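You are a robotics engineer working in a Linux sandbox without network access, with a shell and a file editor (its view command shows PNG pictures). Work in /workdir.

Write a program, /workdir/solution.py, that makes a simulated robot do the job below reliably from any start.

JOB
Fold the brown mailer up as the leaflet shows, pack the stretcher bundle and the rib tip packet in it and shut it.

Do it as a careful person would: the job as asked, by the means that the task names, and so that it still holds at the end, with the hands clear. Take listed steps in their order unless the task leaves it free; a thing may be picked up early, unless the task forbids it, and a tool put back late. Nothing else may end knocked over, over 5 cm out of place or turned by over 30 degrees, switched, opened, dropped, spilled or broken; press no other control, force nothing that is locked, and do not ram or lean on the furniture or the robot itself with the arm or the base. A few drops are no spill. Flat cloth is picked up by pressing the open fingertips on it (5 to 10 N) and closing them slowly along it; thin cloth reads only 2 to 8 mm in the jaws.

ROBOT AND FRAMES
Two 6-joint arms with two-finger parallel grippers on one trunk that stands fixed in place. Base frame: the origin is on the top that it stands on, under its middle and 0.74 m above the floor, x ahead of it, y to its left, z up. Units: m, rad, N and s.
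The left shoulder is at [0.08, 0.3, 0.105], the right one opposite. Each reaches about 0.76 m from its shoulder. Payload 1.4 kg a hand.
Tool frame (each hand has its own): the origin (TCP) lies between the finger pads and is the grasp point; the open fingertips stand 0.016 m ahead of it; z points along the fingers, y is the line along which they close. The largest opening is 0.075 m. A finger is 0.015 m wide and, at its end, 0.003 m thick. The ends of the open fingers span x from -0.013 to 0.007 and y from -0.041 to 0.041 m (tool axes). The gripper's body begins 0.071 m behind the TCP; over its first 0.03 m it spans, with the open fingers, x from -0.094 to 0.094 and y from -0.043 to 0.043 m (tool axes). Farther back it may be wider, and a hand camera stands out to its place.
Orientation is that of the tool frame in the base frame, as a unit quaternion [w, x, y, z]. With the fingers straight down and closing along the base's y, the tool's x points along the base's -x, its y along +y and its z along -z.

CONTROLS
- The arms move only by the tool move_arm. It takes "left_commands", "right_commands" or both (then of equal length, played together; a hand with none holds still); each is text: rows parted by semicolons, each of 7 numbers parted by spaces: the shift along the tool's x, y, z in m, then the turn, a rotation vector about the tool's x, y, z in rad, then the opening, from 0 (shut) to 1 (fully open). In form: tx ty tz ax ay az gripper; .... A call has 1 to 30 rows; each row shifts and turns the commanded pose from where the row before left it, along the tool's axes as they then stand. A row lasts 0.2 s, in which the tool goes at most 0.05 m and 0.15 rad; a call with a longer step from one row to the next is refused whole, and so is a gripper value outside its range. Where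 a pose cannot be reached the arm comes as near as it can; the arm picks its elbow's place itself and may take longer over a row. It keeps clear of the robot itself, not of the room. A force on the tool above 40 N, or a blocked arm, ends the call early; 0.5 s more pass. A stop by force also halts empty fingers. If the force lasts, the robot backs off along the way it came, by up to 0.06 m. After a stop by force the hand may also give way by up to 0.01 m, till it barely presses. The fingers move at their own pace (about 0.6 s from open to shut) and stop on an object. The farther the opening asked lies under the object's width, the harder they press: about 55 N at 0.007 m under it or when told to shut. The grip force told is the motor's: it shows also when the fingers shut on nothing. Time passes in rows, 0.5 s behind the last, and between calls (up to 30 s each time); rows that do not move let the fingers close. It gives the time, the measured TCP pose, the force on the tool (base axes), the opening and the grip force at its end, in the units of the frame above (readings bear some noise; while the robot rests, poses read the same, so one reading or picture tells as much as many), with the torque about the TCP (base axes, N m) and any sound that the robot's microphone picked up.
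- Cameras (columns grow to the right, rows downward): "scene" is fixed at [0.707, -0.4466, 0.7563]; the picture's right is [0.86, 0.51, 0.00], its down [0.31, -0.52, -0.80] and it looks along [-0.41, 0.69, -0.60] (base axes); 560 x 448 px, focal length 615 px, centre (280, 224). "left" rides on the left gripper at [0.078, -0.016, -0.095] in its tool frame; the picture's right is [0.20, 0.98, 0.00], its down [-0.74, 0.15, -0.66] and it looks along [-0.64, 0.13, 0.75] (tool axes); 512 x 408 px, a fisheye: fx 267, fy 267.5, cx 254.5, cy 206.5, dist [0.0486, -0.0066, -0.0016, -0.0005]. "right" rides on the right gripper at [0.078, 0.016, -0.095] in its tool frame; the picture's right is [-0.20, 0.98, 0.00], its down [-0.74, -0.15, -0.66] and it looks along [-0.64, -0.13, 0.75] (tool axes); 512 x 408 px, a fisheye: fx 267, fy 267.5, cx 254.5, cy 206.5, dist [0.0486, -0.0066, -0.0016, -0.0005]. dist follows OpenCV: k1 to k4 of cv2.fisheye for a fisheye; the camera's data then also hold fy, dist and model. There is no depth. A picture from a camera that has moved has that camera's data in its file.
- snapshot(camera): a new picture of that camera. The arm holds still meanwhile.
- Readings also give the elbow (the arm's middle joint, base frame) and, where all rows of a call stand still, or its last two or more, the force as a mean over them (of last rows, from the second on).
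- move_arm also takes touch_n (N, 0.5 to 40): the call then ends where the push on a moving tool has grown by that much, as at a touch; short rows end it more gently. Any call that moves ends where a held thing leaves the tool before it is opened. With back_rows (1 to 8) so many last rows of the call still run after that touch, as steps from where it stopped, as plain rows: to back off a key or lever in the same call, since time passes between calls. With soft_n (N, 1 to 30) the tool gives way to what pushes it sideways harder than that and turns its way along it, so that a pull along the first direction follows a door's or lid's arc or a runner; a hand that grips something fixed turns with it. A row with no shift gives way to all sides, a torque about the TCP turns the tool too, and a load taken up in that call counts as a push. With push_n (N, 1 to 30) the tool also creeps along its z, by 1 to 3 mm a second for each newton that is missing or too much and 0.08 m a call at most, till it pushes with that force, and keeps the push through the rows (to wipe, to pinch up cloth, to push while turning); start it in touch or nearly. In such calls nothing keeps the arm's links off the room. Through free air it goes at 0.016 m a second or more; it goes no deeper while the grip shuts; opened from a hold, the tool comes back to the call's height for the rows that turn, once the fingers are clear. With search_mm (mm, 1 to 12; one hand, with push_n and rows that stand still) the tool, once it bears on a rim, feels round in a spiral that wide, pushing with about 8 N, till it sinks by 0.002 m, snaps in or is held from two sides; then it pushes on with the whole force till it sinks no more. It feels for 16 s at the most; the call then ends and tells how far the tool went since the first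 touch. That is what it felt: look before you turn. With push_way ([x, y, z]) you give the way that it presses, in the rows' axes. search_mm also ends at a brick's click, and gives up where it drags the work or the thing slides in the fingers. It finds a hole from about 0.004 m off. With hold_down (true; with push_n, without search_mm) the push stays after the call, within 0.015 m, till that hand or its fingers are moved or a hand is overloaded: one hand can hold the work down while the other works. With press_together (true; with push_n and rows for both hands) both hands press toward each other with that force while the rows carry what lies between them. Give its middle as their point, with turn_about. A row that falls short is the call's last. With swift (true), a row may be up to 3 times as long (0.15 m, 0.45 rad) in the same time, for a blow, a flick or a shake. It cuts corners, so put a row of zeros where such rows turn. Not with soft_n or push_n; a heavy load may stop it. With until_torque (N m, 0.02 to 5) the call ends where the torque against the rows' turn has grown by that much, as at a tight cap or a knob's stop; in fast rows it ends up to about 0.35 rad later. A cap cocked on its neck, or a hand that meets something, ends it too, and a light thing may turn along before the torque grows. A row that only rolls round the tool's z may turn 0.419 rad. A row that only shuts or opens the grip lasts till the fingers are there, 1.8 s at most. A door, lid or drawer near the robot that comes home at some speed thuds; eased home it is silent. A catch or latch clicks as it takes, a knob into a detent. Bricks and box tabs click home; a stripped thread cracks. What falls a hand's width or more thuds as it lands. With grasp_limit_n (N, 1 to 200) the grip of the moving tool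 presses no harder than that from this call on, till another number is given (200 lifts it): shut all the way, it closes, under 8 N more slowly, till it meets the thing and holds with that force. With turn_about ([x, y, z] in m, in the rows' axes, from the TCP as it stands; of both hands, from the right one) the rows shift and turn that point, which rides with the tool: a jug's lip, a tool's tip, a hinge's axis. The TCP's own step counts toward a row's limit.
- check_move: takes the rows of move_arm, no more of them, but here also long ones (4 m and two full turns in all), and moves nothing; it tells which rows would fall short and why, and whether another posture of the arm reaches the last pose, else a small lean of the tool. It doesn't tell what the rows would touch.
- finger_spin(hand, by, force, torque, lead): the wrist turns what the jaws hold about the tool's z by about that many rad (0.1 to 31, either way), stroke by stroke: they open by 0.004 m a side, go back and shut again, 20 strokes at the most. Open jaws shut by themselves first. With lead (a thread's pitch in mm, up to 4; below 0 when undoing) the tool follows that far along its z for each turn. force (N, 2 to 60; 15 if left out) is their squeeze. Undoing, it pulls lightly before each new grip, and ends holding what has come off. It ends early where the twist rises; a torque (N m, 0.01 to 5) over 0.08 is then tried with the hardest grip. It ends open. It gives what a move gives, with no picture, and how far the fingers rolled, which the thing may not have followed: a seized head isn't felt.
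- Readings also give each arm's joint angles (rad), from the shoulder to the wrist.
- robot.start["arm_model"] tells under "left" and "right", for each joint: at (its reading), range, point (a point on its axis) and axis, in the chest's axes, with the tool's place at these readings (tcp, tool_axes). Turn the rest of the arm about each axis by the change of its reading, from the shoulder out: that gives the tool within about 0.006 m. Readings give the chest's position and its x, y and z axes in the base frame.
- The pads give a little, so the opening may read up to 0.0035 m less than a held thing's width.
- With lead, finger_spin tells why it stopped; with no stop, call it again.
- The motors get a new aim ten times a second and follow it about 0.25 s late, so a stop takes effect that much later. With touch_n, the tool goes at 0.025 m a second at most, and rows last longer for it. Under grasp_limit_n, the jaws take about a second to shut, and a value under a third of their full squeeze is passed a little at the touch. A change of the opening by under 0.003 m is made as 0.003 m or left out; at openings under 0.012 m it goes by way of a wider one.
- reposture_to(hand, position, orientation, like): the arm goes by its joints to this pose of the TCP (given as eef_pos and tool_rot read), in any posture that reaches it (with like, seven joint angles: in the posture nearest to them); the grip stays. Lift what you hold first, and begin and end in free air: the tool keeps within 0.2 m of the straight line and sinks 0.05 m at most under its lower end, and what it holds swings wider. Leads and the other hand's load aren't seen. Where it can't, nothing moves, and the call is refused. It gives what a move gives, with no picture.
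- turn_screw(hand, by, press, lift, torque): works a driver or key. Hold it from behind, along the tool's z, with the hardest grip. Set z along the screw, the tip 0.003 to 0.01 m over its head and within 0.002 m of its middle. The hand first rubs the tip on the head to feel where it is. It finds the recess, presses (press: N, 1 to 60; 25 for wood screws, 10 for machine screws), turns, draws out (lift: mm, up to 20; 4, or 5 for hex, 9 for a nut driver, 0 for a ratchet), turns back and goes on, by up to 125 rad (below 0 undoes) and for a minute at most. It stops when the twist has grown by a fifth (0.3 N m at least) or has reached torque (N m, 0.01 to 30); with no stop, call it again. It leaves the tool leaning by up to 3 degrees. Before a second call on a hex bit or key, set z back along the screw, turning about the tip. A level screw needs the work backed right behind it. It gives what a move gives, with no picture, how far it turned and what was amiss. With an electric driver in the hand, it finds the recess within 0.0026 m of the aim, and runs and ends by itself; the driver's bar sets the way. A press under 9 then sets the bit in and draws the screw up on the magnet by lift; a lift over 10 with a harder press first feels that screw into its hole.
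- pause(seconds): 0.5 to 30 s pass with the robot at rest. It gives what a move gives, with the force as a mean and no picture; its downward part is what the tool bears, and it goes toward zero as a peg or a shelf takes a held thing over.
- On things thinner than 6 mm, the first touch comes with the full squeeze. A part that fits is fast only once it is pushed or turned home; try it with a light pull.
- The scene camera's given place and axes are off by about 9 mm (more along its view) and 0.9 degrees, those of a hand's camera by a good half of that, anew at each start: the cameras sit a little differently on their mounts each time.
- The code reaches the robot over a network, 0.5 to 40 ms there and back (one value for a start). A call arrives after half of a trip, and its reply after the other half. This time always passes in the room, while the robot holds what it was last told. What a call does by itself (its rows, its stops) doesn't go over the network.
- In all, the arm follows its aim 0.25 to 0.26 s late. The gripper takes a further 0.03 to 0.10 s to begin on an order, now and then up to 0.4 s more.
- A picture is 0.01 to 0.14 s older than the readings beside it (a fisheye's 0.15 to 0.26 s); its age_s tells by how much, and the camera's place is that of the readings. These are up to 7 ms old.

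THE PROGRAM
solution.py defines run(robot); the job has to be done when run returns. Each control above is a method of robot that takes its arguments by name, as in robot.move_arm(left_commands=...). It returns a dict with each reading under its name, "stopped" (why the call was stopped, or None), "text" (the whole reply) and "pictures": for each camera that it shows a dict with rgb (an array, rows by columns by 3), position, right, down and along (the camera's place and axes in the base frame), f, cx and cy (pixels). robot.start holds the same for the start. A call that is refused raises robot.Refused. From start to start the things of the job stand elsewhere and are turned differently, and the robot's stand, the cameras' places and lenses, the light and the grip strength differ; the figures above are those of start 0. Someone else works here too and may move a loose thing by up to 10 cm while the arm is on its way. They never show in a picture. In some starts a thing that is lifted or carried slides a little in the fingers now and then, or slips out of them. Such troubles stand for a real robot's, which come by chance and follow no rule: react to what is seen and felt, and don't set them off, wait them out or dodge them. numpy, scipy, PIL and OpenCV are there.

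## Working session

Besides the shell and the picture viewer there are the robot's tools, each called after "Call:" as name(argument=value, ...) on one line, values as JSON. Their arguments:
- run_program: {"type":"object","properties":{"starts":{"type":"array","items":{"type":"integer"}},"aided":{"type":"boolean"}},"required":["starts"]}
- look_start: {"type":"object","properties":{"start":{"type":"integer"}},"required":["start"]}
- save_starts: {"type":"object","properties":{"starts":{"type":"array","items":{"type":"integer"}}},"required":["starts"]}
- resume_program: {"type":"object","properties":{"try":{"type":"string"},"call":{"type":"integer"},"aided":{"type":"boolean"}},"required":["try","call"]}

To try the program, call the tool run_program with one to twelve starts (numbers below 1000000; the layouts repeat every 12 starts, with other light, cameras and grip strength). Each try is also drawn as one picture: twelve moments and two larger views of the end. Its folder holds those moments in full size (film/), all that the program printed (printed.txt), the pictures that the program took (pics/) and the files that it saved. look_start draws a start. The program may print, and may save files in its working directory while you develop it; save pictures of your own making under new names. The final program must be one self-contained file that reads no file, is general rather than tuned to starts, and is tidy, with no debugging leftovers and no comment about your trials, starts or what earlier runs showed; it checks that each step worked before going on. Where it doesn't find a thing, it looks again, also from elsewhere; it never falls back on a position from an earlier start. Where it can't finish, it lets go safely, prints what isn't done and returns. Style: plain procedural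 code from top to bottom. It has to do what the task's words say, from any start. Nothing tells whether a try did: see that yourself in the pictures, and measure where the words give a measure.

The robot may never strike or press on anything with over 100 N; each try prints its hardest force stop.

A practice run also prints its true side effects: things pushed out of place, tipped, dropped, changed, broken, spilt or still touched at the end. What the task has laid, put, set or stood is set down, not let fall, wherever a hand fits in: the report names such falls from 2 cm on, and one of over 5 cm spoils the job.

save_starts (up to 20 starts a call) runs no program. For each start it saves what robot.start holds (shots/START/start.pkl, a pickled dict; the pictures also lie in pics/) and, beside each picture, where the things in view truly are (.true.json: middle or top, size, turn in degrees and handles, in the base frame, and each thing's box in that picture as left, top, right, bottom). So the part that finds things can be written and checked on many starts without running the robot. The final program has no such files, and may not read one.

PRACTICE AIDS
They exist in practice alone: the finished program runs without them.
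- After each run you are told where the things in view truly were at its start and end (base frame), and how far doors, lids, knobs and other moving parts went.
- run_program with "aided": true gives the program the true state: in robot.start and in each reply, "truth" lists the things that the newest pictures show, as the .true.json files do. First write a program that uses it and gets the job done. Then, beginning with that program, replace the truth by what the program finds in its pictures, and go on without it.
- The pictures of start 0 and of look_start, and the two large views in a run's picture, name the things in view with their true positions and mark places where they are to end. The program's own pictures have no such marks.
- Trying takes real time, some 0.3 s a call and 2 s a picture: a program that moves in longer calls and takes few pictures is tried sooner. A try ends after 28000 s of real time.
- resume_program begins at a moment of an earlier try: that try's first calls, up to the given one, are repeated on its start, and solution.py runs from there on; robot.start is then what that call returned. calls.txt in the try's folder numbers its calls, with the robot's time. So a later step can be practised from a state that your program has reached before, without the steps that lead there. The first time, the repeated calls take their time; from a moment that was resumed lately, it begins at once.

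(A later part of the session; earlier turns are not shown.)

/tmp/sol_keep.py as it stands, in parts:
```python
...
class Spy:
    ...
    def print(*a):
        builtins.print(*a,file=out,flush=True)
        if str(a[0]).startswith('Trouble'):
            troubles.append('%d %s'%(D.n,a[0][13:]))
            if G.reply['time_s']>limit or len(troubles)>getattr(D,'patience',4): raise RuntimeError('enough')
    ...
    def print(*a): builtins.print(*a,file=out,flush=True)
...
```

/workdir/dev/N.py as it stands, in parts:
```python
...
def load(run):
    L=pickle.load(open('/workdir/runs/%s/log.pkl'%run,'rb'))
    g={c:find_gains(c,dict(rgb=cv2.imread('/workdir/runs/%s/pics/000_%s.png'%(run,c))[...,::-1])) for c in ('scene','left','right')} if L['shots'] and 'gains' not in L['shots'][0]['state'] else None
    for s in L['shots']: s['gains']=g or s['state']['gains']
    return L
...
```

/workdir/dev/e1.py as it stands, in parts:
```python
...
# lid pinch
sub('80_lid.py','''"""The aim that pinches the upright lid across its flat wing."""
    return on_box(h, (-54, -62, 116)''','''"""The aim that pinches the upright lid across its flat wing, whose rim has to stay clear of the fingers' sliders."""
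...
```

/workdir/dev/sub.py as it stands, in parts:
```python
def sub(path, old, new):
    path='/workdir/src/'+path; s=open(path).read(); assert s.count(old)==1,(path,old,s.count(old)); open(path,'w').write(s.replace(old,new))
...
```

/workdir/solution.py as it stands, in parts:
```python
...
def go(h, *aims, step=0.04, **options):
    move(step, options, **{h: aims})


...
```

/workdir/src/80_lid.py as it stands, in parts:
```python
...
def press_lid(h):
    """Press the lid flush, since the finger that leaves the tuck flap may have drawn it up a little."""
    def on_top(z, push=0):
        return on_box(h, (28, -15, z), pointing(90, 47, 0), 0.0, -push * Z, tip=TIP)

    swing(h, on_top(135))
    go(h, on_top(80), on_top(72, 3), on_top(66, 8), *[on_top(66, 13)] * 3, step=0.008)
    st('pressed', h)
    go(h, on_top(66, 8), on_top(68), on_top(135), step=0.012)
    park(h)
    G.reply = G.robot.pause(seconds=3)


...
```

```bash
cd /workdir && grep -n "stop\|Trouble" runs/110_start238/log.txt | head -20; grep -n "" runs/110_start238/log.txt | grep -n " 386\|^[0-9]*:386" | head; ls runs/110_start238; tail -120 runs/110_start238/log.txt | cut -c1-220
```

```text
233:  ! 386 stopped stopped in row 11 (left hand): the force on the tool passed its limit at 40 N (the readings are from after the stop); the commanded pose is now the measured one
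234:Trouble with the lid: a move ended early: stopped in row 11 (left hand): the force on the tool passed its limit at 40 N (the readings are from after the stop); the commanded pose is now the measured one.
233:233:  ! 386 stopped stopped in row 11 (left hand): the force on the tool passed its limit at 40 N (the readings are from after the stop); the commanded pose is now the measured one
235:235:386 FAILED box 286,-35,0 th 0 |fw=89 bw=91 l=91 lt=88 Lfe=90 Lbe=90 Low=90 Lwt=81 Liw=98 Llw=89 Rfe=90? Rbe=90? Row=90? Rwt=82 Riw=97 Rlw=89 | l tip [21 26 65] err [0 0 0] 0deg w0.0 | r tip [ -44 -480  117] err [0 0 0] 0deg w33.5
calls.txt
film
film.png
log.pkl
log.txt
pics
printed.txt
s112.pkl
s130.pkl
s141.pkl
s173.pkl
s192.pkl
s203.pkl
s223.pkl
s254.pkl
s287.pkl
s317.pkl
s331.pkl
s348.pkl
s402.pkl
s404.pkl
s49.pkl
s89.pkl
solution.py
   235 S 296/392 m0.03 moved 0 err [0 0 0] -0.8 
rib tip packet left Hold(pitch=20, along=0, gap=0.015) -1 [-1.1 -2.2 -0.5]
240 down box 255,-29,0 th 29 | | l tip [107 160   9] err [0 2 7] 0deg w74.9
   along -4 of 0 True
   246 L 76/105 m0.10 moved 2 err [ 0 -1  0] -0.6  dq [-0.  -0.2 -0.2  0.4 -0.2  0.6]
248 laid box 255,-29,0 th 29 | | l tip [-22  18  13] err [0 1 6] 0deg w43.7
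   254 S 292/387 m0.05 moved 2 err [ 0 -1  0] -0.0 
reach [0.043 0.05  0.022] [-0.02   0.014  0.012]
254 == 8 the first good done t=633 box 253,-28,0 th 29 |fw=90? bw=89? Lfe=90? Lbe=90? Low=90? Lwt=81? Liw=98? Rfe=90 Rbe=90 Row=90 Rwt=81 Riw=98
   place [  0. -40.   0.] 14 -50
   258 R 169/220 m0.05 moved 2 err [-1  1  0] 0.4  dq [-0.1 -0.2 -0.1  0.2  0.1  0.7]
259 before pinch box 253,-28,0 th 29 | | r tip [ 55 -47  38] err [ 0 -3  6] 1deg w37.4
   262 S 240/315 m0.07 moved 5 err [ 1 -1  0] -0.2 
   267 S 269/403 m0.06 moved 0 err [0 0 0] 0.0 
stretcher bundle left Hold(pitch=10, along=0, gap=0.015) -1 [-2.2 -1.7 -0. ]
272 down box 266,-36,0 th 30 | | l tip [-25 227  12] err [-2  0 10] 1deg w51.9
   along -2 of 0 True
   278 L NOT FOUND 22/38 m0.13 22/39 m0.13 6/11 m0.06
   279 S 216/275 m0.12 moved 0 err [0 0 0] 0.3 
281 laid box 266,-36,0 th 30 | | l tip [22  0  8] err [-2  1  5] 1deg w21.5
   287 S 269/397 m0.09 moved 1 err [ 1 -1  0] -0.1 
reach [0.034 0.076 0.021] [ 0.021 -0.003  0.012]
287 == 9 the second good done t=692 box 265,-36,0 th 30 |fw=90? bw=89? Lfe=90? Lbe=90? Low=90? Lwt=81? Liw=98? Rfe=90 Rbe=90 Row=90 Rwt=81 Riw=98
   place [  0. -10.   0.] -10 -22
   290 R 173/243 m0.06 moved 2 err [-1  1  0] 0.2  dq [-0.1 -0.2 -0.1  0.2  0.2  0.5]
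291 before pinch box 265,-36,0 th 30 | | r tip [ 57 -47  37] err [ 2 -4  5] 1deg w37.4
   294 S 243/296 m0.11 moved 12 err [ 1 -1  0] -0.5 
   298 S 336/389 m0.12 moved 0 err [ 0 -1  0] -0.8 
   300 R 310/334 m0.17 moved 6 err [-1  5  0] -0.7  dq [-0.2 -0.2 -0.3 -0.2 -0.5 -0.3]
301 before pinch box 281,-9,0 th 7 |fw=91 | r tip [-54 -67 127] err [0 1 3] 1deg w67.5
303 lid held box 281,-10,0 th 6 | | r tip [-54 -69 124] err [ 0 -1  0] 1deg w2.0
   305 L 106/153 m0.02 moved 5 err [-4  2  0] -1.2  dq [-0.3 -0.1 -0.1  0.   1.   0.2]
307 tuck box 285,-12,0 th 3 |l=2 lt=21 | l tip [-52  37 207] err [-10   2  10] 1deg w65.9
308 follow [0. 0. 0.] box 285,-12,0 th 3 |lt=45 | l tip [-47  34 193] err [-8  0 12] 2deg w69.4
   tuck angle 64 r 48
309 follow [ 2.  -1.6 -4.4] box 285,-12,0 th 3 |lt=88 | l tip [-45  31 173] err [ 0 -4  7] 2deg w69.8
   tuck angle 89 r 44
310 follow [ 2.5 -1.9 -6.3] box 285,-12,0 th 3 |lt=112 | l tip [-44  32 161] err [ 4 -3  2] 2deg w69.8
   tuck angle 102 r 47
311 follow [ 1.6 -1.5 -6.2] box 281,-11,0 th 5 |lt=127 | l tip [-43  40 145] err [ 6  4 -9] 2deg w70.2
   tuck angle 118 r 55
   317 S 366/420 m0.13 moved 5 err [ 0 -1  0] 0.2 
317 == 10 the tuck flap done t=756 box 281,-10,0 th 5 |fw=91? bw=90? lt=64? Lfe=90? Lbe=90? Low=90? Lwt=81 Liw=98? Rfe=90? Rbe=90? Row=90 Rwt=81 Riw=98
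   place [ 10. -10.   0.] -10 -26
   319 L 117/158 m0.04 moved 1 err [-1 -2  0] -1.2  dq [-0.1 -0.  -0.1 -0.   0.4  0.7]
320 before pinch box 281,-10,0 th 5 | | l tip [57 45 39] err [2 2 7] 1deg w37.8
   323 S 203/231 m0.02 moved 7 err [ 0 -1  0] 0.0 
   325 R 168/191 m0.08 moved 3 err [-2  2  0] -0.4  dq [-0.1 -0.1 -0.2 -0.4 -0.2 -0.3]
326 behind box 287,-10,0 th 9 | | r tip [ -97 -126  114] err [-1 -1  0] 1deg w40.2
327 wing box 289,-11,0 th 10 |l=-2 Liw=98 Riw=98 Rlw=141 | r tip [-51 -68 115] err [-8  4  1] 2deg w49.5
328 flat box 287,-10,0 th 9 |Rlw=172 | r tip [-46 -51 118] err [ 1 -2  4] 2deg w7.4
   331 S 120/136 m0.03 moved 3 err [-1 -1  0] -0.4 
331 == 11 the right wing done t=786 box 287,-10,0 th 9 |fw=90 bw=90 lt=64 Lfe=90 Lbe=90? Low=90 Lwt=81 Liw=98 Rfe=90 Rbe=90? Row=90? Rwt=82 Riw=98 Rlw=89?
   place [  0. -20.   0.] 0 -22
   336 R 199/253 m0.03 moved 4 err [0 3 0] 0.6  dq [-0.1 -0.2 -0.1  0.1 -0.4  0.5]
337 before pinch box 287,-10,0 th 9 | | r tip [ 55 -43  39] err [0 0 7] 1deg w37.1
   340 S 225/261 m0.08 moved 12 err [-1  0  0] -0.7 
   342 L 176/184 m0.12 moved 1 err [-2  0  0] -0.2  dq [-0.  -0.1 -0.1 -0.1 -0.6 -0.6]
343 behind box 282,-21,0 th -19 | | l tip [-98 127 114] err [-2  3  0] 0deg w39.4
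344 wing box 283,-21,0 th -20 |Llw=139 | l tip [-53  67 116] err [-10  -4   2] 3deg w49.9
345 flat box 283,-21,0 th -20 |Llw=172 | l tip [-46  52 117] err [1 3 3] 1deg w7.0
   348 S 292/302 m0.07 moved 1 err [-2  0  0] -0.1 
348 == 12 the left wing done t=826 box 283,-21,0 th -20 |fw=91 bw=90 lt=64? Lfe=90 Lbe=90? Low=90 Lwt=81 Liw=98 Llw=88? Rfe=90 Rbe=90? Row=90 Rwt=82 Riw=98 Rlw=88
   place [0. 0. 0.] 0 0
   350 S 310/338 m0.11 moved 8 err [0 0 0] -0.7 
   354 S 377/412 m0.13 moved 0 err [0 0 0] -0.2 
   356 L 140/168 m0.01 moved 5 err [-2 -5  0] 0.1  dq [-0.2 -0.2 -0.1 -0.1  0.4  0.1]
357 arc box 277,-31,0 th 1 |bw=90 l=5 lt=89 | l tip [-29  16 161] err [-1  1  6] 1deg w56.6
358 follow [0. 0. 0.] box 277,-31,0 th 1 |l=8 lt=104 | l tip [-13  19 148] err [ 2  4 -3] 1deg w51.9
   lid angle 15 r 75
359 follow [-0.5 -0.5  0.3] box 277,-31,0 th 1 |l=13 | l tip [ -5  19 143] err [ 1  4 -1] 1deg w51.9
   lid angle 20 r 74
360 follow [-0.5 -1.5 -0. ] box 277,-31,0 th 1 |l=16 lt=112 | l tip [ -1  17 135] err [-2  2 -2] 1deg w52.3
   lid angle 24 r 71
361 follow [-0.2 -1.9 -0.1] box 277,-31,0 th 1 |l=22 lt=114 | l tip [  5  16 128] err [-2  1 -1] 1deg w52.3
   lid angle 30 r 70
362 follow [ 0.1 -2.  -0.3] box 277,-31,0 th 1 |l=28 | l tip [ 11  16 121] err [-1  1  0] 1deg w52.3
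   lid angle 36 r 68
363 follow [ 0.2 -1.9 -0.5] box 277,-31,0 th 1 |l=36 lt=115 | l tip [ 16  16 112] err [0 1 0] 1deg w52.3
   lid angle 43 r 67
364 follow [ 0.1 -1.9 -0.5] box 279,-32,0 th 1 |l=40 lt=125 | l tip [ 16  14 103] err [-3 -1 -1] 1deg w49.1
   lid angle 48 r 63
   365 S 138/170 m0.09 moved 8 err [1 3 0] -0.5 l+4 lt-16
366 follow [0. 0. 0.] box 279,-32,0 th 1 | | l tip [ 18  15 100] err [-2  0  0] 0deg w49.1
   lid angle 50 r 64
367 follow [ 0.3 -0.1 -0.1] box 279,-32,0 th 1 |l=48 | l tip [20 15 92] err [-1  0  0] 1deg w49.1
   lid angle 56 r 63
368 follow [ 0.4 -0.2 -0.2] box 279,-32,0 th 1 |l=54 | l tip [23 15 84] err [-1  0  0] 1deg w49.1
   lid angle 63 r 62
369 follow [ 0.6 -0.2 -0.2] box 279,-32,0 th 1 |l=59 | l tip [23 15 78] err [-1  0  0] 0deg w49.5
   lid angle 66 r 62
370 follow [ 0.8 -0.2 -0.2] box 279,-32,0 th 1 |l=62 | l tip [24 15 74] err [-2  0  0] 0deg w49.5
   lid angle 69 r 62
371 follow [0. 0. 0.] box 279,-32,0 th 1 |l=64 lt=123 | l tip [26 15 74] err [ 0  0 -2] 2deg w49.5
   lid angle 71 r 63
372 follow [0.  0.3 0.6] box 279,-32,0 th 1 |l=67 lt=118 | l tip [29 15 76] err [ 0  0 -1] 1deg w49.5
   lid angle 72 r 63
373 follow [0.  0.5 0.8] box 278,-31,0 th 1 |l=70 lt=104 | l tip [31 17 75] err [-4  2 -3] 3deg w59.7
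   lid angle 74 r 58
374 follow [0.4 0.4 1.3] box 278,-31,0 th 1 |l=76 lt=101 | l tip [27 21 73] err [-12   5  -6] 5deg w66.7
   lid angle 78 r 49
375 follow [ 2.  -0.5  1.1] box 281,-33,0 th 0 |l=84 lt=96 | l tip [35 20 69] err [-8  5 -3] 3deg w69.8
   lid angle 85 r 54
376 follow [ 3.3 -1.9  0.2] box 286,-35,0 th 0 |fw=89 l=87 lt=92 | l tip [40 18 67] err [-4  3  2] 2deg w69.8
   lid angle 88 r 59
377 follow [ 4.2 -3.5 -1.6] box 286,-35,0 th 0 |l=91 lt=88 | l tip [40 18 63] err [-4  3 -2] 2deg w69.8
   lid angle 92 r 59
378 follow [ 4.7 -4.3 -2. ] box 286,-35,0 th 0 | | l tip [39 18 62] err [-5  3 -3] 2deg w69.8
   lid angle 93 r 58
   382 S 410/444 m0.05 moved 13 err [ 2 -1  0] -0.4 l-6
   383 S 402/442 m0.04 moved 0 err [ 2 -1  0] -0.4 l-6
  ! 386 stopped stopped in row 11 (left hand): the force on the tool passed its limit at 40 N (the readings are from after the stop); the commanded pose is now the measured one
Trouble with the lid: a move ended early: stopped in row 11 (left hand): the force on the tool passed its limit at 40 N (the readings are from after the stop); the commanded pose is now the measured one.
386 FAILED box 286,-35,0 th 0 |fw=89 bw=91 l=91 lt=88 Lfe=90 Lbe=90 Low=90 Lwt=81 Liw=98 Llw=89 Rfe=90? Rbe=90? Row=90? Rwt=82 Riw=97 Rlw=89 | l tip [21 26 65] err [0 0 0] 0deg w0.0 | r tip [ -44 -480  117] err [0 0 0] 0
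   393 S 403/439 m0.04 moved 0 err [ 1 -1  0] -0.4 l-6
396 pressed box 286,-35,0 th 0 | | l tip [22 24 61] err [-6  8 -4] 3deg w0.0
   401 S 407/443 m0.04 moved 0 err [ 1 -1  0] -0.4 l-6
   402 S 407/442 m0.04 moved 0 err [ 1 -1  0] -0.4 l-6
402 == 13 the lid done t=942 box 286,-35,0 th 0 |fw=89? bw=91? l=91? lt=88? Lfe=90? Lbe=90? Low=90? Lwt=81? Liw=98? Llw=89? Rfe=90? Rbe=90? Row=90 Rwt=82 Riw=97 Rlw=89
404 == linger done t=976 box 286,-35,0 th 0 |fw=89? bw=91? l=91? lt=88? Lfe=90? Lbe=90? Low=90? Lwt=81? Liw=98? Llw=89? Rfe=90? Rbe=90? Row=90 Rwt=82 Riw=97 Rlw=89
```

```bash
cd /workdir && cat src/10_arm.py; python3 - <<'E'
import pickle
L=pickle.load(open('runs/110_start238/log.pkl','rb'))
print(type(L), len(L))
print(L[-20] if isinstance(L,list) else L.keys())
E
```

```text
"""Fold the mailer, pack the two goods in it and shut it."""
import itertools
import re
from collections import namedtuple
from types import SimpleNamespace

import cv2
import numpy as np
from scipy.optimize import least_squares
from scipy.spatial.distance import cdist
from scipy.spatial.transform import Rotation

rad, deg = np.radians, np.degrees
SIDE = {'left': 1, 'right': -1}
OTHER = {'left': 'right', 'right': 'left'}
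X, Y, Z = np.eye(3)
ZERO = np.zeros(3)
G = SimpleNamespace()       # what the program knows about the robot and the room


class Failed(Exception):
    """A step did not work."""


# ---------------------------------------------------------------- geometry

def V(*values):
    return np.array(values, float)


def unit(v):
    return v / (np.linalg.norm(v, axis=-1, keepdims=True) + 1e-12)


def sind(a):
    return np.sin(rad(a))


def cosd(a):
    return np.cos(rad(a))


def Rx(a):
    c, s = np.cos(a), np.sin(a)
    return np.array([[1, 0, 0], [0, c, -s], [0, s, c]])


def Ry(a):
    c, s = np.cos(a), np.sin(a)
    return np.array([[c, 0, s], [0, 1, 0], [-s, 0, c]])


def Rz(a):
    c, s = np.cos(a), np.sin(a)
    return np.array([[c, -s, 0], [s, c, 0], [0, 0, 1]])


def heading_of(R):
    return deg(np.arctan2(R[1, 0], R[0, 0]))


def turn_of(R):
    return Rotation.from_matrix(R).as_rotvec()


def turned(v):
    return Rotation.from_rotvec(v).as_matrix()


def frame(z, y):
    """Tool axes with the fingers along z, closing as nearly along y as they can."""
    z = unit(z)
    y = unit(y - z * (y @ z))
    return np.column_stack([np.cross(y, z), y, z])


def downward(heading, lean=0, toward=None):
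    """Fingers down, the camera's side facing away from `heading`; the tips lean `toward` a heading (degrees)."""
    toward = heading if toward is None else toward
    return turned(rad(lean) * V(sind(toward), -cosd(toward), 0)) @ Rz(rad(heading)) @ Ry(np.pi)


# ---------------------------------------------------------------- the arms

JOINT_LOW = V(-2.583, -1.536, 0.48, -1.536, 0.035, -2.059)
JOINT_HIGH = V(3.019, 2.059, 3.054, 1.536, 3.107, 2.059)
STIFFNESS = V(80, 80, 80, 10, 11, 10)       # N m / rad
UPPER_ARM, FOREARM, WRIST, HAND = 0.264, V(-0.06, 0, 0.245), 0.074, V(0.044, 0, 0.1663)
TIP = V(0.002, 0, 0.015)                    # the shut fingers' end, in the tool frame


def foot(h):
    return V(0.06, 0.3 * SIDE[h], 0.105)


def links(h, q):
    """Each joint's point and axis, and the tool's pose."""
    s = SIDE[h]
    R1 = Rz(-s * q[0])
    R2 = R1 @ Ry(q[1])
    R3 = R2 @ Ry(q[2])
    R4 = R3 @ Ry(q[3])
    R5 = R4 @ Rx(-s * (q[4] - np.pi / 2))
    R6 = R5 @ Rz(-s * q[5])
    p2 = foot(h) + 0.02 * R1[:, 0]
    p3 = p2 + UPPER_ARM * R2[:, 2]
    p4 = p3 + R3 @ FOREARM
    p5 = p4 + WRIST * R4[:, 2]
    axes = [-s * Z, R2[:, 1], R2[:, 1], R2[:, 1], -s * R4[:, 0], -s * R6[:, 2]]
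    return np.array([foot(h), p2, p3, p4, p5, p5]), np.array(axes), p5 + R6 @ HAND, R6


def fk(h, q):
    return links(h, q)[2:]


def ik(h, p, R):
    """The joint angles for a tool pose."""
    s = SIDE[h]
    d = p - R @ HAND - foot(h)
    yaw = np.arctan2(d[1], d[0])
    M = Rz(-yaw) @ R
    pitch = np.arctan2(M[0, 2], M[2, 2]) % (2 * np.pi)
    M = Ry(-pitch) @ M
    side = np.arctan2(-M[1, 2], M[2, 2])
    M = Rx(-side) @ M
    r, z = np.hypot(d[0], d[1]) - 0.02 - WRIST * np.sin(pitch), d[2] - WRIST * np.cos(pitch)
    fore = np.linalg.norm(FOREARM)
    stretch = (r * r + z * z - UPPER_ARM ** 2 - fore ** 2) / (2 * UPPER_ARM * fore)
    bend = np.arccos(np.clip(stretch, -1, 1))
    q2 = np.arctan2(r, z) - np.arctan2(fore * np.sin(bend), UPPER_ARM + fore * np.cos(bend))
    q3 = bend + np.arctan2(-FOREARM[0], FOREARM[2])
    return V(-s * yaw, q2, q3, pitch - q2 - q3, np.pi / 2 - s * side, -s * np.arctan2(M[1, 0], M[0, 0]))


def balls(h, q):
    """The arm as a set of balls: middle and radius."""
    points, axes, p, R = links(h, q)
    elbow, wrist = points[2], points[3]
    found = [[*(elbow + (wrist - elbow) * t), 0.05] for t in (0, 0.25, 0.5, 0.75)]
    found += [[*wrist, 0.042], [*(points[4] + 0.068 * SIDE[h] * axes[4]), 0.043]]
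    for x, z, radius in ((-44, -170, 40), (-44, -125, 36), (-70, -85, 46), (-20, -85, 46), (84, -105, 22),
                         (35, -110, 15), (-25, -45, 32), (-3, -5, 18)):
        found.append([*(p + R @ V(x, 0, z) / 1000), radius / 1000])
    return np.array(found)


def margins(h, q):
    """How much room an arm has, in m: to its joints' limits, the trunk and both arms' feet."""
    body = balls(h, q)[4:]
    posts = np.array([(0, 0, 0.045), (*foot(h)[:2], 0.095), (*foot(OTHER[h])[:2], 0.05)])
    gaps = np.linalg.norm(body[:, None, :2] - posts[:, :2], axis=-1) - body[:, 3:] - posts[:, 2]
    gaps[0, 1] = 1          # the wrist can't get at its own foot
    return np.r_[(q - JOINT_LOW) / 4, (JOINT_HIGH - q) / 4, gaps.min(0)]


def room(h, aim):
    return margins(h, orders(h, aim)).min()


def gap(a, b):
    """The least distance between two sets of balls."""
    return (cdist(a[:, :3], b[:, :3]) - a[:, 3:] - b[:, 3]).min()


def apart(left, right):
    """The gap between the two arms at their aims."""
    return gap(*(balls(h, ik(h, aim.p, aim.R)) for h, aim in zip(SIDE, (left, right))))


def read_pose(h):
    w, x, y, z = G.reply[h + '_tool_rot']
    return np.array(G.reply[h + '_eef_pos']), Rotation.from_quat([x, y, z, w]).as_matrix()


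def read_joints(h):
    return ik(h, *read_pose(h))


def tool(h):
    """Where the tool truly is: the joints' readings are off by G.offset."""
    return fk(h, read_joints(h) + G.offset[h])


def width(h):
    return G.reply[h + '_width']


# A true tool pose, the opening (None: as it is), and the force and torque that the tool is to exert there.
Aim = namedtuple('Aim', 'p R grip force torque', defaults=(None, ZERO, ZERO))


def orders(h, aim):
    """The joint readings to ask for, such that the soft arm stands at the aim under its load."""
    q = ik(h, aim.p, aim.R)
    points, axes, _, _ = links(h, q)
    load = (axes * (np.cross(aim.p - points, aim.force) + aim.torque)).sum(1)
    return q + load / STIFFNESS - G.offset[h]


def command_for(h, aim):
    """The pose to ask for, given way a little where the arm has no room for the aim."""
    q = orders(h, aim)
    p, R = fk(h, q)

    def errors(q):
        point, axes = fk(h, q)
        return np.r_[point - p, 0.1 * turn_of(axes @ R.T), 10 * np.minimum(0, margins(h, q) - 0.008)]

    return (p, R) if margins(h, q).min() > 0.008 else fk(h, least_squares(errors, q, max_nfev=30).x)


def set_offset(h, offset):
    """Take other joint offsets for an arm that stands in free air."""
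    G.offset[h] = offset
    G.aim[h] = Aim(*fk(h, ik(h, *G.command[h]) + offset))


def between(a, b, t):
    def mix(u, v):
        return u + (v - u) * t
    return Aim(mix(a.p, b.p), a.R @ turned(t * turn_of(a.R.T @ b.R)), b.grip,
               mix(a.force, b.force), mix(a.torque, b.torque))


def rows_needed(a, b, step):
    """How many rows take pose a to pose b, at `step` m or 3 * `step` rad a row."""
    far = max(np.linalg.norm(b[0] - a[0]), np.linalg.norm(turn_of(a[1].T @ b[1])) / 3)
    return max(1, int(np.ceil(far / step)))


def row_text(start, end, grip):
    (p, R), (q, Q) = start, end
    return ' '.join('%.6f' % v for v in (*R.T @ (q - p), *turn_of(R.T @ Q), grip))


def play(tracks, **options):
    """Send each hand's list of aims as rows."""
    plan = []
    now = dict(G.command)
    for number, aims in enumerate(zip(*tracks.values())):
        poses = {h: command_for(h, aim) for h, aim in zip(tracks, aims)}
        n = max(rows_needed(now[h], poses[h], 0.047) for h in tracks)
        plan += [(number, {h: between(Aim(*now[h]), Aim(*poses[h], aim.grip), (i + 1) / n) for h, aim in zip(tracks, aims)})
                 for i in range(n)]
        now.update(poses)
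    while plan:
        part, plan, rows = plan[:30], plan[30:], {h: [] for h in tracks}
        for _, row in part:
            for h, aim in row.items():
                G.grip[h] = G.grip[h] if aim.grip is None else aim.grip
                rows[h].append(row_text(G.command[h], aim[:2], G.grip[h]))
                G.command[h] = aim[:2]
        G.reply = G.robot.move_arm(**{h + '_commands': ';'.join(rows[h]) for h in rows}, **options)
        G.heard += str(G.reply.get('heard', ''))
        stop = G.reply['stopped'] or ''
        trouble = stop or next((str(v) for k, v in G.reply.items() if 'reach' in k), None)
        if trouble:
            found, short = re.search(r'row (\d+)', trouble), re.search(r'short by ([\d.]+) m and ([\d.]+) rad', trouble)
            number, row = part[min(int(found[1]), len(part)) - 1 if found else -1]
            # A stop takes the arms' pressure off: their commands are then their readings.
            slack = [h for h in SIDE if h in tracks or stop and np.linalg.norm(G.reply[h + '_contact_force']) < 2]
            G.command.update({h: read_pose(h) for h in slack})
            if short and float(short[1]) < 0.001:
                G.command.update({h: (row[h].p, G.command[h][1]) for h in tracks})
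            push = max(np.linalg.norm(aims[number].force) for aims in tracks.values())
            if short and float(short[1]) < 0.025 and float(short[2]) < 0.2 or stop and push > (3 if 'blocked' in stop else 15):
                number += 1         # near enough, or pressing as it should
            elif 'left the tool' not in stop:
                G.aim.update({h: Aim(*tool(h)) for h in slack})
                raise Failed('a move ended early: %s' % trouble)
            count = min(len(aims[number:]) for aims in tracks.values())
            play({h: tracks[h][number:] if h in tracks else [G.aim[h]] * max(1, count)
                  for h in slack if count or h not in tracks}, **options)
            break
    for h in tracks:
        G.aim[h] = tracks[h][-1]._replace(grip=None)


def move(step=0.04, options={}, **ways):
    """Take one hand or both along straight lines through their aims (equally many for both)."""
    tracks = {h: [] for h in ways}
    last = dict(G.aim)
    for aims in zip(*ways.values()):
        n = max(rows_needed(last[h], aim, step) for h, aim in zip(ways, aims))
        for h, aim in zip(ways, aims):
            tracks[h] += [between(last[h], aim, (i + 1) / n) for i in range(n)]
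            last[h] = aim
    play(tracks, **options)


def go(h, *aims, step=0.04, **options):
    move(step, options, **{h: aims})


def follow(h, aims, enough=None, limit=7.0):
    """Go through aims on the mailer, pushing harder where this soft arm, or the one that holds it, gives way.

    Ends as soon as the tool's pose is `enough`, and tells whether it came so far."""
    held, extra = tool(OTHER[h])[0], ZERO
    for aim in aims:
        go(h, aim._replace(force=aim.force + extra), step=0.01)
        st('follow %s' % extra.round(1), h)
        p, R = tool(h)
        p = p - (tool(OTHER[h])[0] - held)
        if enough and enough(p, R):
            return True
        points, axes, _, _ = links(h, ik(h, aim.p, aim.R))
        levers = np.cross(axes, aim.p - points)
        extra = extra + 0.8 * np.linalg.solve(levers.T / STIFFNESS @ levers, aim.p - p)
        extra *= limit / max(limit, np.linalg.norm(extra))
    return False


FINGER_BALLS = np.array([(1, 1, 11, 6), (-3, 2, 0, 10), (-10, 4, -17, 16), (-8, 9, -40, 16), (-36, 9, -42, 18),
                         (-8, 11, -62, 16), (-42, 11, -62, 16), (-76, 11, -60, 19)]) / 1000
BODY_BALLS = np.array([(x, y, -86, 23) for x in (-76, -43, -10) for y in (-24, 24)] + [(84, 16, -105, 21), (84, -16, -105, 21),
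                      (55, 0, -108, 16), (25, 0, -112, 14), (-44, 0, -125, 34), (-44, 0, -165, 36)]) / 1000


def fine_balls(h, q, opening, load=0.0):
    """The arm as smaller balls; what it holds stands out by `load` on either side."""
    fingers = FINGER_BALLS + opening * V(0, 0.0375, 0, 0)
    held = np.linspace((-load, 0, 0.01, 0.02), (load, 0, 0.01, 0.02), 7 * (load > 0))
    hand, (p, R) = np.vstack([fingers, fingers * [1, -1, 1, 1], BODY_BALLS, held]), fk(h, q)
    return np.vstack([balls(h, q)[:6], np.column_stack([p + hand[:, :3] @ R.T, hand[:, 3]])])


def clearance(h, q, opening, obstacles, load=0.0):
    """How far an arm is from the table and from some balls."""
    arm = fine_balls(h, q, opening, load)
    return min(gap(arm, obstacles), (arm[:, 2] - arm[:, 3] + (arm[:, 0] - arm[:, 3] > G.edge)).min())


def route(h, aim, load):
    """Joint angles on a way to an aim that stays clear of the mailer, the goods and the other arm.

    A load is carried above the table."""
    start, end, other = (ik(g, a.p, a.R) for g, a in ((h, G.aim[h]), (h, aim), (OTHER[h], G.aim[OTHER[h]])))
    obstacles = np.vstack([things_in_the_way(), balls(OTHER[h], other)])
    opening = G.grip[h] if aim.grip is None else aim.grip

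    def free(q):
        p, R = fk(h, q)
        return V(clearance(h, q, opening, obstacles, load), room(h, Aim(p, R)), G.edge - p[0] if load else 1)

    def through(corners):
        corners = [start, *corners, end]
        return [q for a, b in zip(corners, corners[1:]) for q in np.linspace(a, b, 2 + int(np.abs(b - a).max() / 0.05))[1:]]

    def search(random):
        """Two corners are drawn by chance, at first ever farther from the straight way and then around the best ones."""
        best = -9, None
        for number, spread in enumerate((*np.linspace(0, 0.5, 300), *np.linspace(0.15, 0.02, 400))):
            noise = spread * (random.normal(size=6) + random.normal(size=(2, 6)) / 2) * V(0.5, 0.7, 0.7, 1, 0.6, 0.6)
            shares = np.sort(random.uniform(0.1, 0.9, (2, 1)), 0)
            corners = noise + (start + (end - start) * shares if number < 300 else best[1])
            way, worst = through(corners), 9
            for k in random.permutation(len(way)):
                needed = np.minimum(*(spare + 0.05 * np.abs(way[k] - q).max() for spare, q in zip(ends, (start, end))))
                worst = min(worst, (free(way[k]) - np.minimum(needed, 0.025)).min())
                if worst < best[0]:
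                    break
            best = max(best, (worst, corners), key=lambda found: found[0])
            if best[0] > -0.003:
                break
        return best

    ends, best = (free(start), free(end)), (-9, None)
    for seed in range(5):
        if best[0] < -0.011:
            best = max(best, search(np.random.default_rng(seed)), key=lambda found: found[0])
    if best[0] < -0.011: print('   tight route', h, round(1000 * best[0]), (1000 * np.array(ends)).round().tolist())  # dbg
    if load and best[0] < -0.022:
        raise Failed('the %s hand finds no free way for its load' % h)
    return through(best[1])[::-2][::-1]


def swing(h, aim, load=0.0):
    """Go through free air by the joints, which avoids their limits on the way."""
    set_offset(h, G.calibrated[h])
    play({h: [Aim(*fk(h, q), aim.grip) for q in route(h, aim, load)]})


def set_grip(h, opening, **options):
    play({h: [G.aim[h]._replace(grip=opening)]}, **options)


def shifted(aim, by):
    return aim._replace(p=aim.p + by)


def backed(aim, distance):
    """The aim drawn back along its fingers."""
    return shifted(aim, -distance * aim.R[:, 2])


def anchor(h, aim):
    """Go to an aim in free air in a way that also tells exactly what the arm's command is."""
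    p, R = command_for(h, aim)
    x, y, z, w = Rotation.from_matrix(R).as_quat().tolist()
    G.reply = G.robot.reposture_to(hand=h, position=p.tolist(), orientation=[w, x, y, z])
    G.command[h], G.aim[h] = (p, R), aim._replace(grip=None)


def for_hand(h, p, R):
    """Poses are written for the right hand; the left one takes their mirror image."""
    M = np.diag([1.0, -SIDE[h], 1.0])
    return M @ p, M @ R @ M


def out_of_the_way(h, angle):
    """The aim of an arm swung out to its own side by an angle."""
    return Aim(*for_hand(h, V(0.06 + 0.285 * cosd(angle), -0.3 - 0.285 * sind(angle), 0.13), downward(5 - angle)))


def parked(h):
    return out_of_the_way(h, G.parking[h])


def park(h):
    swing(h, parked(h))
    if np.linalg.norm(G.command[h][0] - read_pose(h)[0]) > 0.007:
        anchor(h, parked(h))
<class 'dict'> 2
dict_keys(['log', 'shots'])
```

```bash
cd /workdir && grep -h "pressed" runs/110_start*/log.txt; cat dev/c4.py | head -40; cat dev/c20.py | head -30
```

```text
422 pressed box 273,33,0 th -2 | | r tip [ 22 -25  62] err [ -5 -10  -4] 3deg w0.0
384 pressed box 275,35,0 th -3 | | r tip [ 21 -27  59] err [ -7 -11  -7] 3deg w0.0
396 pressed box 286,-35,0 th 0 | | l tip [22 24 61] err [-6  8 -4] 3deg w0.0
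404 pressed box 274,32,0 th -2 | | r tip [ 22 -26  59] err [ -6 -10  -7] 4deg w0.0
374 pressed box 259,20,0 th -9 | | r tip [ 23 -26  60] err [ -5 -10  -5] 4deg w0.0
378 pressed box 275,24,0 th -1 | | r tip [ 23 -25  61] err [ -5 -10  -5] 3deg w0.0
373 pressed box 277,30,0 th -1 | | r tip [ 21 -26  59] err [ -6 -10  -6] 4deg w0.0
364 pressed box 283,29,0 th 0 | | r tip [ 20 -25  61] err [-8 -9 -5] 3deg w0.0
376 pressed box 268,29,0 th -4 | | r tip [ 24 -26  61] err [ -4 -11  -4] 3deg w0.0
394 pressed box 276,29,0 th -1 | | r tip [ 22 -23  60] err [-6 -8 -5] 3deg w0.0
403 pressed box 247,28,0 th -4 | | r tip [ 20 -25  61] err [-7 -9 -5] 3deg w0.0
392 pressed box 266,-32,0 th 2 | | l tip [22 26 62] err [-6 10 -3] 3deg w0.0
import sys
from N import *
import N
ims=[]
for a in sys.argv[1:]:
    run,n=a.split(':'); L=load(run); s=[s for s in L['shots'] if s['n']==int(n)][0]; restore(s)
    G.robot=SimpleNamespace(snapshot=lambda camera:dict(pictures={camera:s['camera']}))
    f=N._locate(*s['obs']); h=s['name']
    if h in SIDE and f: G.offset[h]=G.offset[h]+f.offset
    ims.append(overlay(look(h),G.box,f.folds if f else G.folds,1.5))
    if f: print(a,{k:round(v) for k,v in f.folds.items() if k in('lid','tuck','back')},{k:round(v) for k,v in true_folds().items() if k in('lid','tuck','back')})
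sheet(ims,2,size=(612,768))
import sys
from N import *
import N
for a in sys.argv[1:]:
    run,n=a.split(':'); L=load(run); s=[s for s in L['shots'] if s['n']==int(n)][0]; restore(s)
    G.robot=SimpleNamespace(snapshot=lambda camera:dict(pictures={camera:s['camera']}))
    print(a,'before',((G.box[0]-true_box()[0])*1000).round(),s['obs'])
    f=N._locate(*s['obs'])
    for t in D.tries: print('  ',t.support,t.traced,round(t.missing,2),t.good,((t.box[0]-true_box()[0])*1000).round(),{k:round(v) for k,v in t.folds.items() if k in('lid','tuck','back','front')})
```

```bash
cd /workdir && python3 - <<'E'
import pickle,glob,numpy as np
for f in sorted(glob.glob('runs/110_start*/log.pkl')):
    L=pickle.load(open(f,'rb'))
    lg=L['log']
    if f.endswith('238/log.pkl'):
        e=lg[-10]; print(type(e), e.keys() if isinstance(e,dict) else [type(x) for x in e])
    break
L=pickle.load(open('runs/110_start238/log.pkl','rb'))
e=L['log'][-10]; print(type(e), e.keys() if isinstance(e,dict) else [type(x) for x in e]); print(str(e)[:1500])
E
sed -n 1,80p dev/x0.py
```

```text
<class 'dict'> dict_keys(['n', 'name', 'r', 'command', 'truth'])
{'n': 391, 'name': 'reposture_to', 'r': {'stopped': None, 'text': 'time_s: 915.5\nleft_eef_pos: [0.2365, 0.5107, 0.1358]\nleft_tool_rot: [-0.008, -0.373, 0.928, 0.009]\nleft_contact_force: [-0.6, -1.0, -0.1]\nleft_moment: [-0.04, -0.01, -0.07]\nleft_width: 0.0339\nleft_gripper_force: 0.1\nleft_joint angles: [-0.846, 0.183, 0.0, 1.583, 1.381, 1.593, -0.082]\nleft_elbow: [0.1053, 0.3509, 0.365]\nright_eef_pos: [0.2384, -0.5069, 0.1354]\nright_tool_rot: [-0.009, 0.42, 0.907, 0.024]\nright_contact_force: [0.3, -0.1, -0.1]\nright_moment: [-0.01, 0.01, -0.02]\nright_width: 0.0335\nright_gripper_force: 0.1\nright_joint angles: [-0.88, 0.206, 0.0, 1.564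, 1.408, 1.534, -0.012]\nright_elbow: [0.107, -0.357, 0.363]\nchest position: [-0.0001, 0.0, 0.1048]\nchest axes: [[1.0, 0.0, 0.0], [0.0, 1.0, 0.0], [0.0, 0.0, 1.0]]\nstops so far: 1, the hardest at 40 N', 'time_s': 915.5, 'left_eef_pos': [0.2365, 0.5107, 0.1358], 'left_tool_rot': [-0.008, -0.373, 0.928, 0.009], 'left_contact_force': [-0.6, -1.0, -0.1], 'left_moment': [-0.04, -0.01, -0.07], 'left_width': 0.0339, 'left_gripper_force': 0.1, 'left_joint angles': [-0.846, 0.183, 0.0, 1.583, 1.381, 1.593, -0.082], 'left_elbow': [0.1053, 0.3509, 0.365], 'right_eef_pos': [0.2384, -0.5069, 0.1354], 'right_tool_rot': [-0.009, 0.42, 0.907, 0.024], 'right_contact_force': [0.3, -0.1, -0.1], 'right_moment': [-0.01, 0.01, -0.02], 'right_width': 0.0335, 'right_gripper_force': 0.1, 'right_joint angles': [-0.88, 0.206, 0.0, 1.564, 1.408, 1.534, -0.012]
def linger():
    G.reply=G.robot.pause(seconds=30); look('scene')
def run(robot): practice(robot,extra=[linger])
D.patience=4
```

```bash
cd /workdir && python3 - <<'E'
import pickle,glob,re,numpy as np
for f in sorted(glob.glob('runs/110_start*/log.pkl')):
    L=pickle.load(open(f,'rb'))
    t=open(f.replace('log.pkl','log.txt')).read()
    ns=[int(n) for n in re.findall(r'(\d+) pressed',t)]
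    if f.endswith('238/log.pkl'): ns=[386]+ns
    for n in ns:
        for e in L['log']:
            if e['n'] in (n,) :
                r=e['r']; 
                h=max(('left','right'),key=lambda h:np.linalg.norm(r[h+'_contact_force']))
                print(f[5:17],e['n'],h,r[h+'_contact_force'],round(np.linalg.norm(r[h+'_contact_force']),1),r[h+'_moment'],r[h+'_joint angles'])
    # largest forces overall
    top=sorted(((max(np.linalg.norm(e['r'][h+'_contact_force']) for h in('left','right')),e['n']) for e in L['log'] if 'left_contact_force' in e['r']),reverse=True)[:4]
    print('    top',[(round(a),n) for a,n in top])
E
```

```text
110_start223 422 right [1.0, -1.5, 14.5] 14.6 [-0.13, 0.04, -0.1] [0.714, 0.117, 0.0, 1.979, 0.497, 1.031, -0.641]
    top [(29, 195), (23, 414), (23, 194), (22, 201)]
110_start231 384 right [0.1, -0.1, 14.5] 14.5 [-0.07, 0.04, 0.0] [0.745, 0.106, 0.0, 1.986, 0.499, 1.089, -0.586]
    top [(23, 184), (21, 237), (16, 377), (15, 126)]
110_start238 386 left [1.8, -1.6, 1.8] 3.0 [0.02, 0.02, 0.02] [0.738, 0.143, 0.0, 1.934, 0.581, 1.07, -0.682]
110_start238 396 left [1.0, -0.6, 14.5] 14.5 [0.0, -0.01, 0.0] [0.745, 0.147, 0.0, 1.944, 0.559, 1.08, -0.682]
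    top [(22, 164), (21, 218), (19, 378), (15, 107)]
110_start243 404 right [2.7, -0.7, 13.0] 13.3 [-0.02, -0.03, 0.03] [0.73, 0.129, 0.0, 1.957, 0.532, 1.07, -0.613]
    top [(23, 206), (20, 260), (17, 397), (13, 404)]
110_start252 374 right [0.3, -2.3, 15.6] 15.8 [0.0, -0.03, -0.05] [0.733, 0.037, 0.0, 2.072, 0.501, 1.152, -0.585]
    top [(23, 167), (21, 220), (20, 368), (16, 374)]
110_start254 378 right [0.1, -1.0, 15.4] 15.4 [-0.02, -0.03, -0.06] [0.67, 0.14, 0.0, 1.951, 0.585, 1.044, -0.667]
    top [(23, 177), (21, 231), (18, 370), (15, 378)]
110_start256 373 right [0.6, -0.5, 14.5] 14.5 [-0.1, 0.02, -0.07] [0.723, 0.14, 0.0, 1.946, 0.52, 1.04, -0.668]
    top [(20, 176), (20, 229), (18, 366), (15, 365)]
110_start258 364 right [-2.2, -3.8, 14.4] 15.1 [0.0, 0.01, -0.03] [0.744, 0.101, 0.0, 1.99, 0.492, 1.052, -0.648]
    top [(22, 165), (22, 218), (18, 356), (15, 364)]
110_start260 376 right [-0.3, -0.8, 15.5] 15.5 [0.0, -0.12, -0.06] [0.684, 0.096, 0.0, 2.016, 0.536, 1.031, -0.581]
    top [(32, 165), (30, 172), (27, 164), (26, 171)]
110_start261 394 right [0.5, -0.1, 13.7] 13.7 [-0.13, 0.08, -0.01] [0.7, 0.131, 0.0, 1.951, 0.511, 1.023, -0.677]
    top [(22, 195), (21, 249), (18, 386), (15, 385)]
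110_start65/ 403 right [-0.8, -2.5, 15.5] 15.7 [-0.14, 0.09, 0.0] [0.826, -0.002, 0.0, 2.098, 0.424, 1.164, -0.501]
    top [(20, 188), (20, 397), (20, 243), (16, 403)]
110_start97/ 392 left [0.7, 1.1, 15.2] 15.3 [0.07, -0.01, -0.02] [0.752, 0.056, 0.0, 2.044, 0.473, 1.077, -0.564]
    top [(28, 232), (25, 175), (21, 386), (21, 238)]
```

```bash
cd /workdir/dev && python3 - <<'E'
from sub import *
sub('80_lid.py',"go(h, on_top(80), on_top(72, 3), on_top(66, 8), *[on_top(66, 13)] * 3, step=0.008)",
 "go(h, *(on_top(max(66, 80 - 3 * push), push) for push in (*range(14), 13, 13)), step=0.008)")
E
cd /workdir && python3 dev/release.py && cp solution.py dev/release_111.py && diff dev/release_105.py solution.py; python3 -m pyflakes solution.py 2>/dev/null
```

```text
2103 lines
1955a1956
>     height = tool(h)[0][2]
1956a1958,1959
>     p, R = tool(h)          # that picture tells little about the hand's height, so the calibration's is kept
>     set_offset(h, G.offset[h] + ik(h, V(*p[:2], height + 0.0025), R) - ik(h, p, R))
1960c1963
<     if follow(h, lowering(h, np.arange(lids[-1] + 4, 45, 6)), lambda p, R: jam(h)):
---
>     if follow(h, lowering(h, np.arange(lids[-1] + 4, 45, 6)), lambda p, R: jam(h), limit=2):
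1979c1982
< def is_shut():
---
> def check_shut():
1983,1987c1986,2016
<     if G.folds['lid'] < 74:
<         return False
<     G.folds.update(lid=52, tuck=58)
<     sprung = observe('lid', 'tuck')
<     return not (sprung and G.folds['lid'] < 65 and sprung.support > shut.support)
---
>     if G.folds['lid'] >= 74:
>         G.folds.update(lid=52, tuck=58)
>         sprung = observe('lid', 'tuck')
>         if not (sprung and G.folds['lid'] < 65 and sprung.support > shut.support):
>             G.box = levelled(shut.box)
>             G.folds.update(lid=shut.folds['lid'], tuck=90)
>             return
>     G.folds['tuck'] = 60
>     raise Failed('the lid does not stay shut')
> 
> 
> def tuck_in(h):
>     """Bring the lid down and push it on with the rear finger, while the other one lets go of the tuck flap."""
>     lower_lid(h)
>     way = ((70, 49, 29, 5), (72, 50, 20, 6), (74, 58, 10, 6), (78, 66, 0, 7), (85, 70, 0, 8), (91, 70, 0, 10), (91, 70, 0, 14), (91, 70, 0, 18))
>     follow(h, [astride(h, *step) for step in way], lambda p, R: lid_angle(h, p, R) > 99)
>     go(h, *(astride(h, lid, 70, 0, 0) for lid in (88, 70, 45)), shifted(astride(h, 45, 70, 0, 0), 0.08 * Z), step=0.012)
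>     G.folds.update(lid=20, tuck=60)         # the way home has to pass a lid that sprang open, too
>     park(h)
> 
> 
> def press_lid(h):
>     """Press the lid flush, since the finger that leaves the tuck flap may have drawn it up a little."""
>     def on_top(z, push=0):
>         return on_box(h, (28, -15, z), pointing(90, 47, 0), 0.0, -push * Z, tip=TIP)
> 
>     swing(h, on_top(135))
>     go(h, *(on_top(max(66, 80 - 3 * push), push) for push in (*range(14), 13, 13)), step=0.008)
>     go(h, on_top(66, 8), on_top(68), on_top(135), step=0.012)
>     park(h)
>     G.reply = G.robot.pause(seconds=3)
1996,2009c2025,2028
<         lower_lid(h)
<         way = [astride(h, 70, 49, 29, 5), astride(h, 72, 50, 20, 6)]
<     else:
<         swing(h, shifted(astride(h, 60, 70, 0, 0), 0.03 * Z))
<         way = []
<     way += [astride(h, *step) for step in ((74, 58, 10, 6), (78, 66, 0, 7), (85, 70, 0, 8), (91, 70, 0, 10), (91, 70, 0, 14), (91, 70, 0, 18))]
<     follow(h, way, lambda p, R: lid_angle(h, p, R) > 99)
<     go(h, *(astride(h, lid, 70, 0, 0) for lid in (88, 70, 45)), shifted(astride(h, 45, 70, 0, 0), 0.08 * Z), step=0.012)
<     G.folds.update(lid=20, tuck=60)         # the way home has to pass a lid that sprang open, too
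<     park(h)
<     G.reply = G.robot.pause(seconds=3)
<     if not is_shut():
<         G.folds['tuck'] = 60
<         raise Failed('the lid does not stay shut')
---
>         tuck_in(h)
>         check_shut()
>     press_lid(h)
>     check_shut()
```

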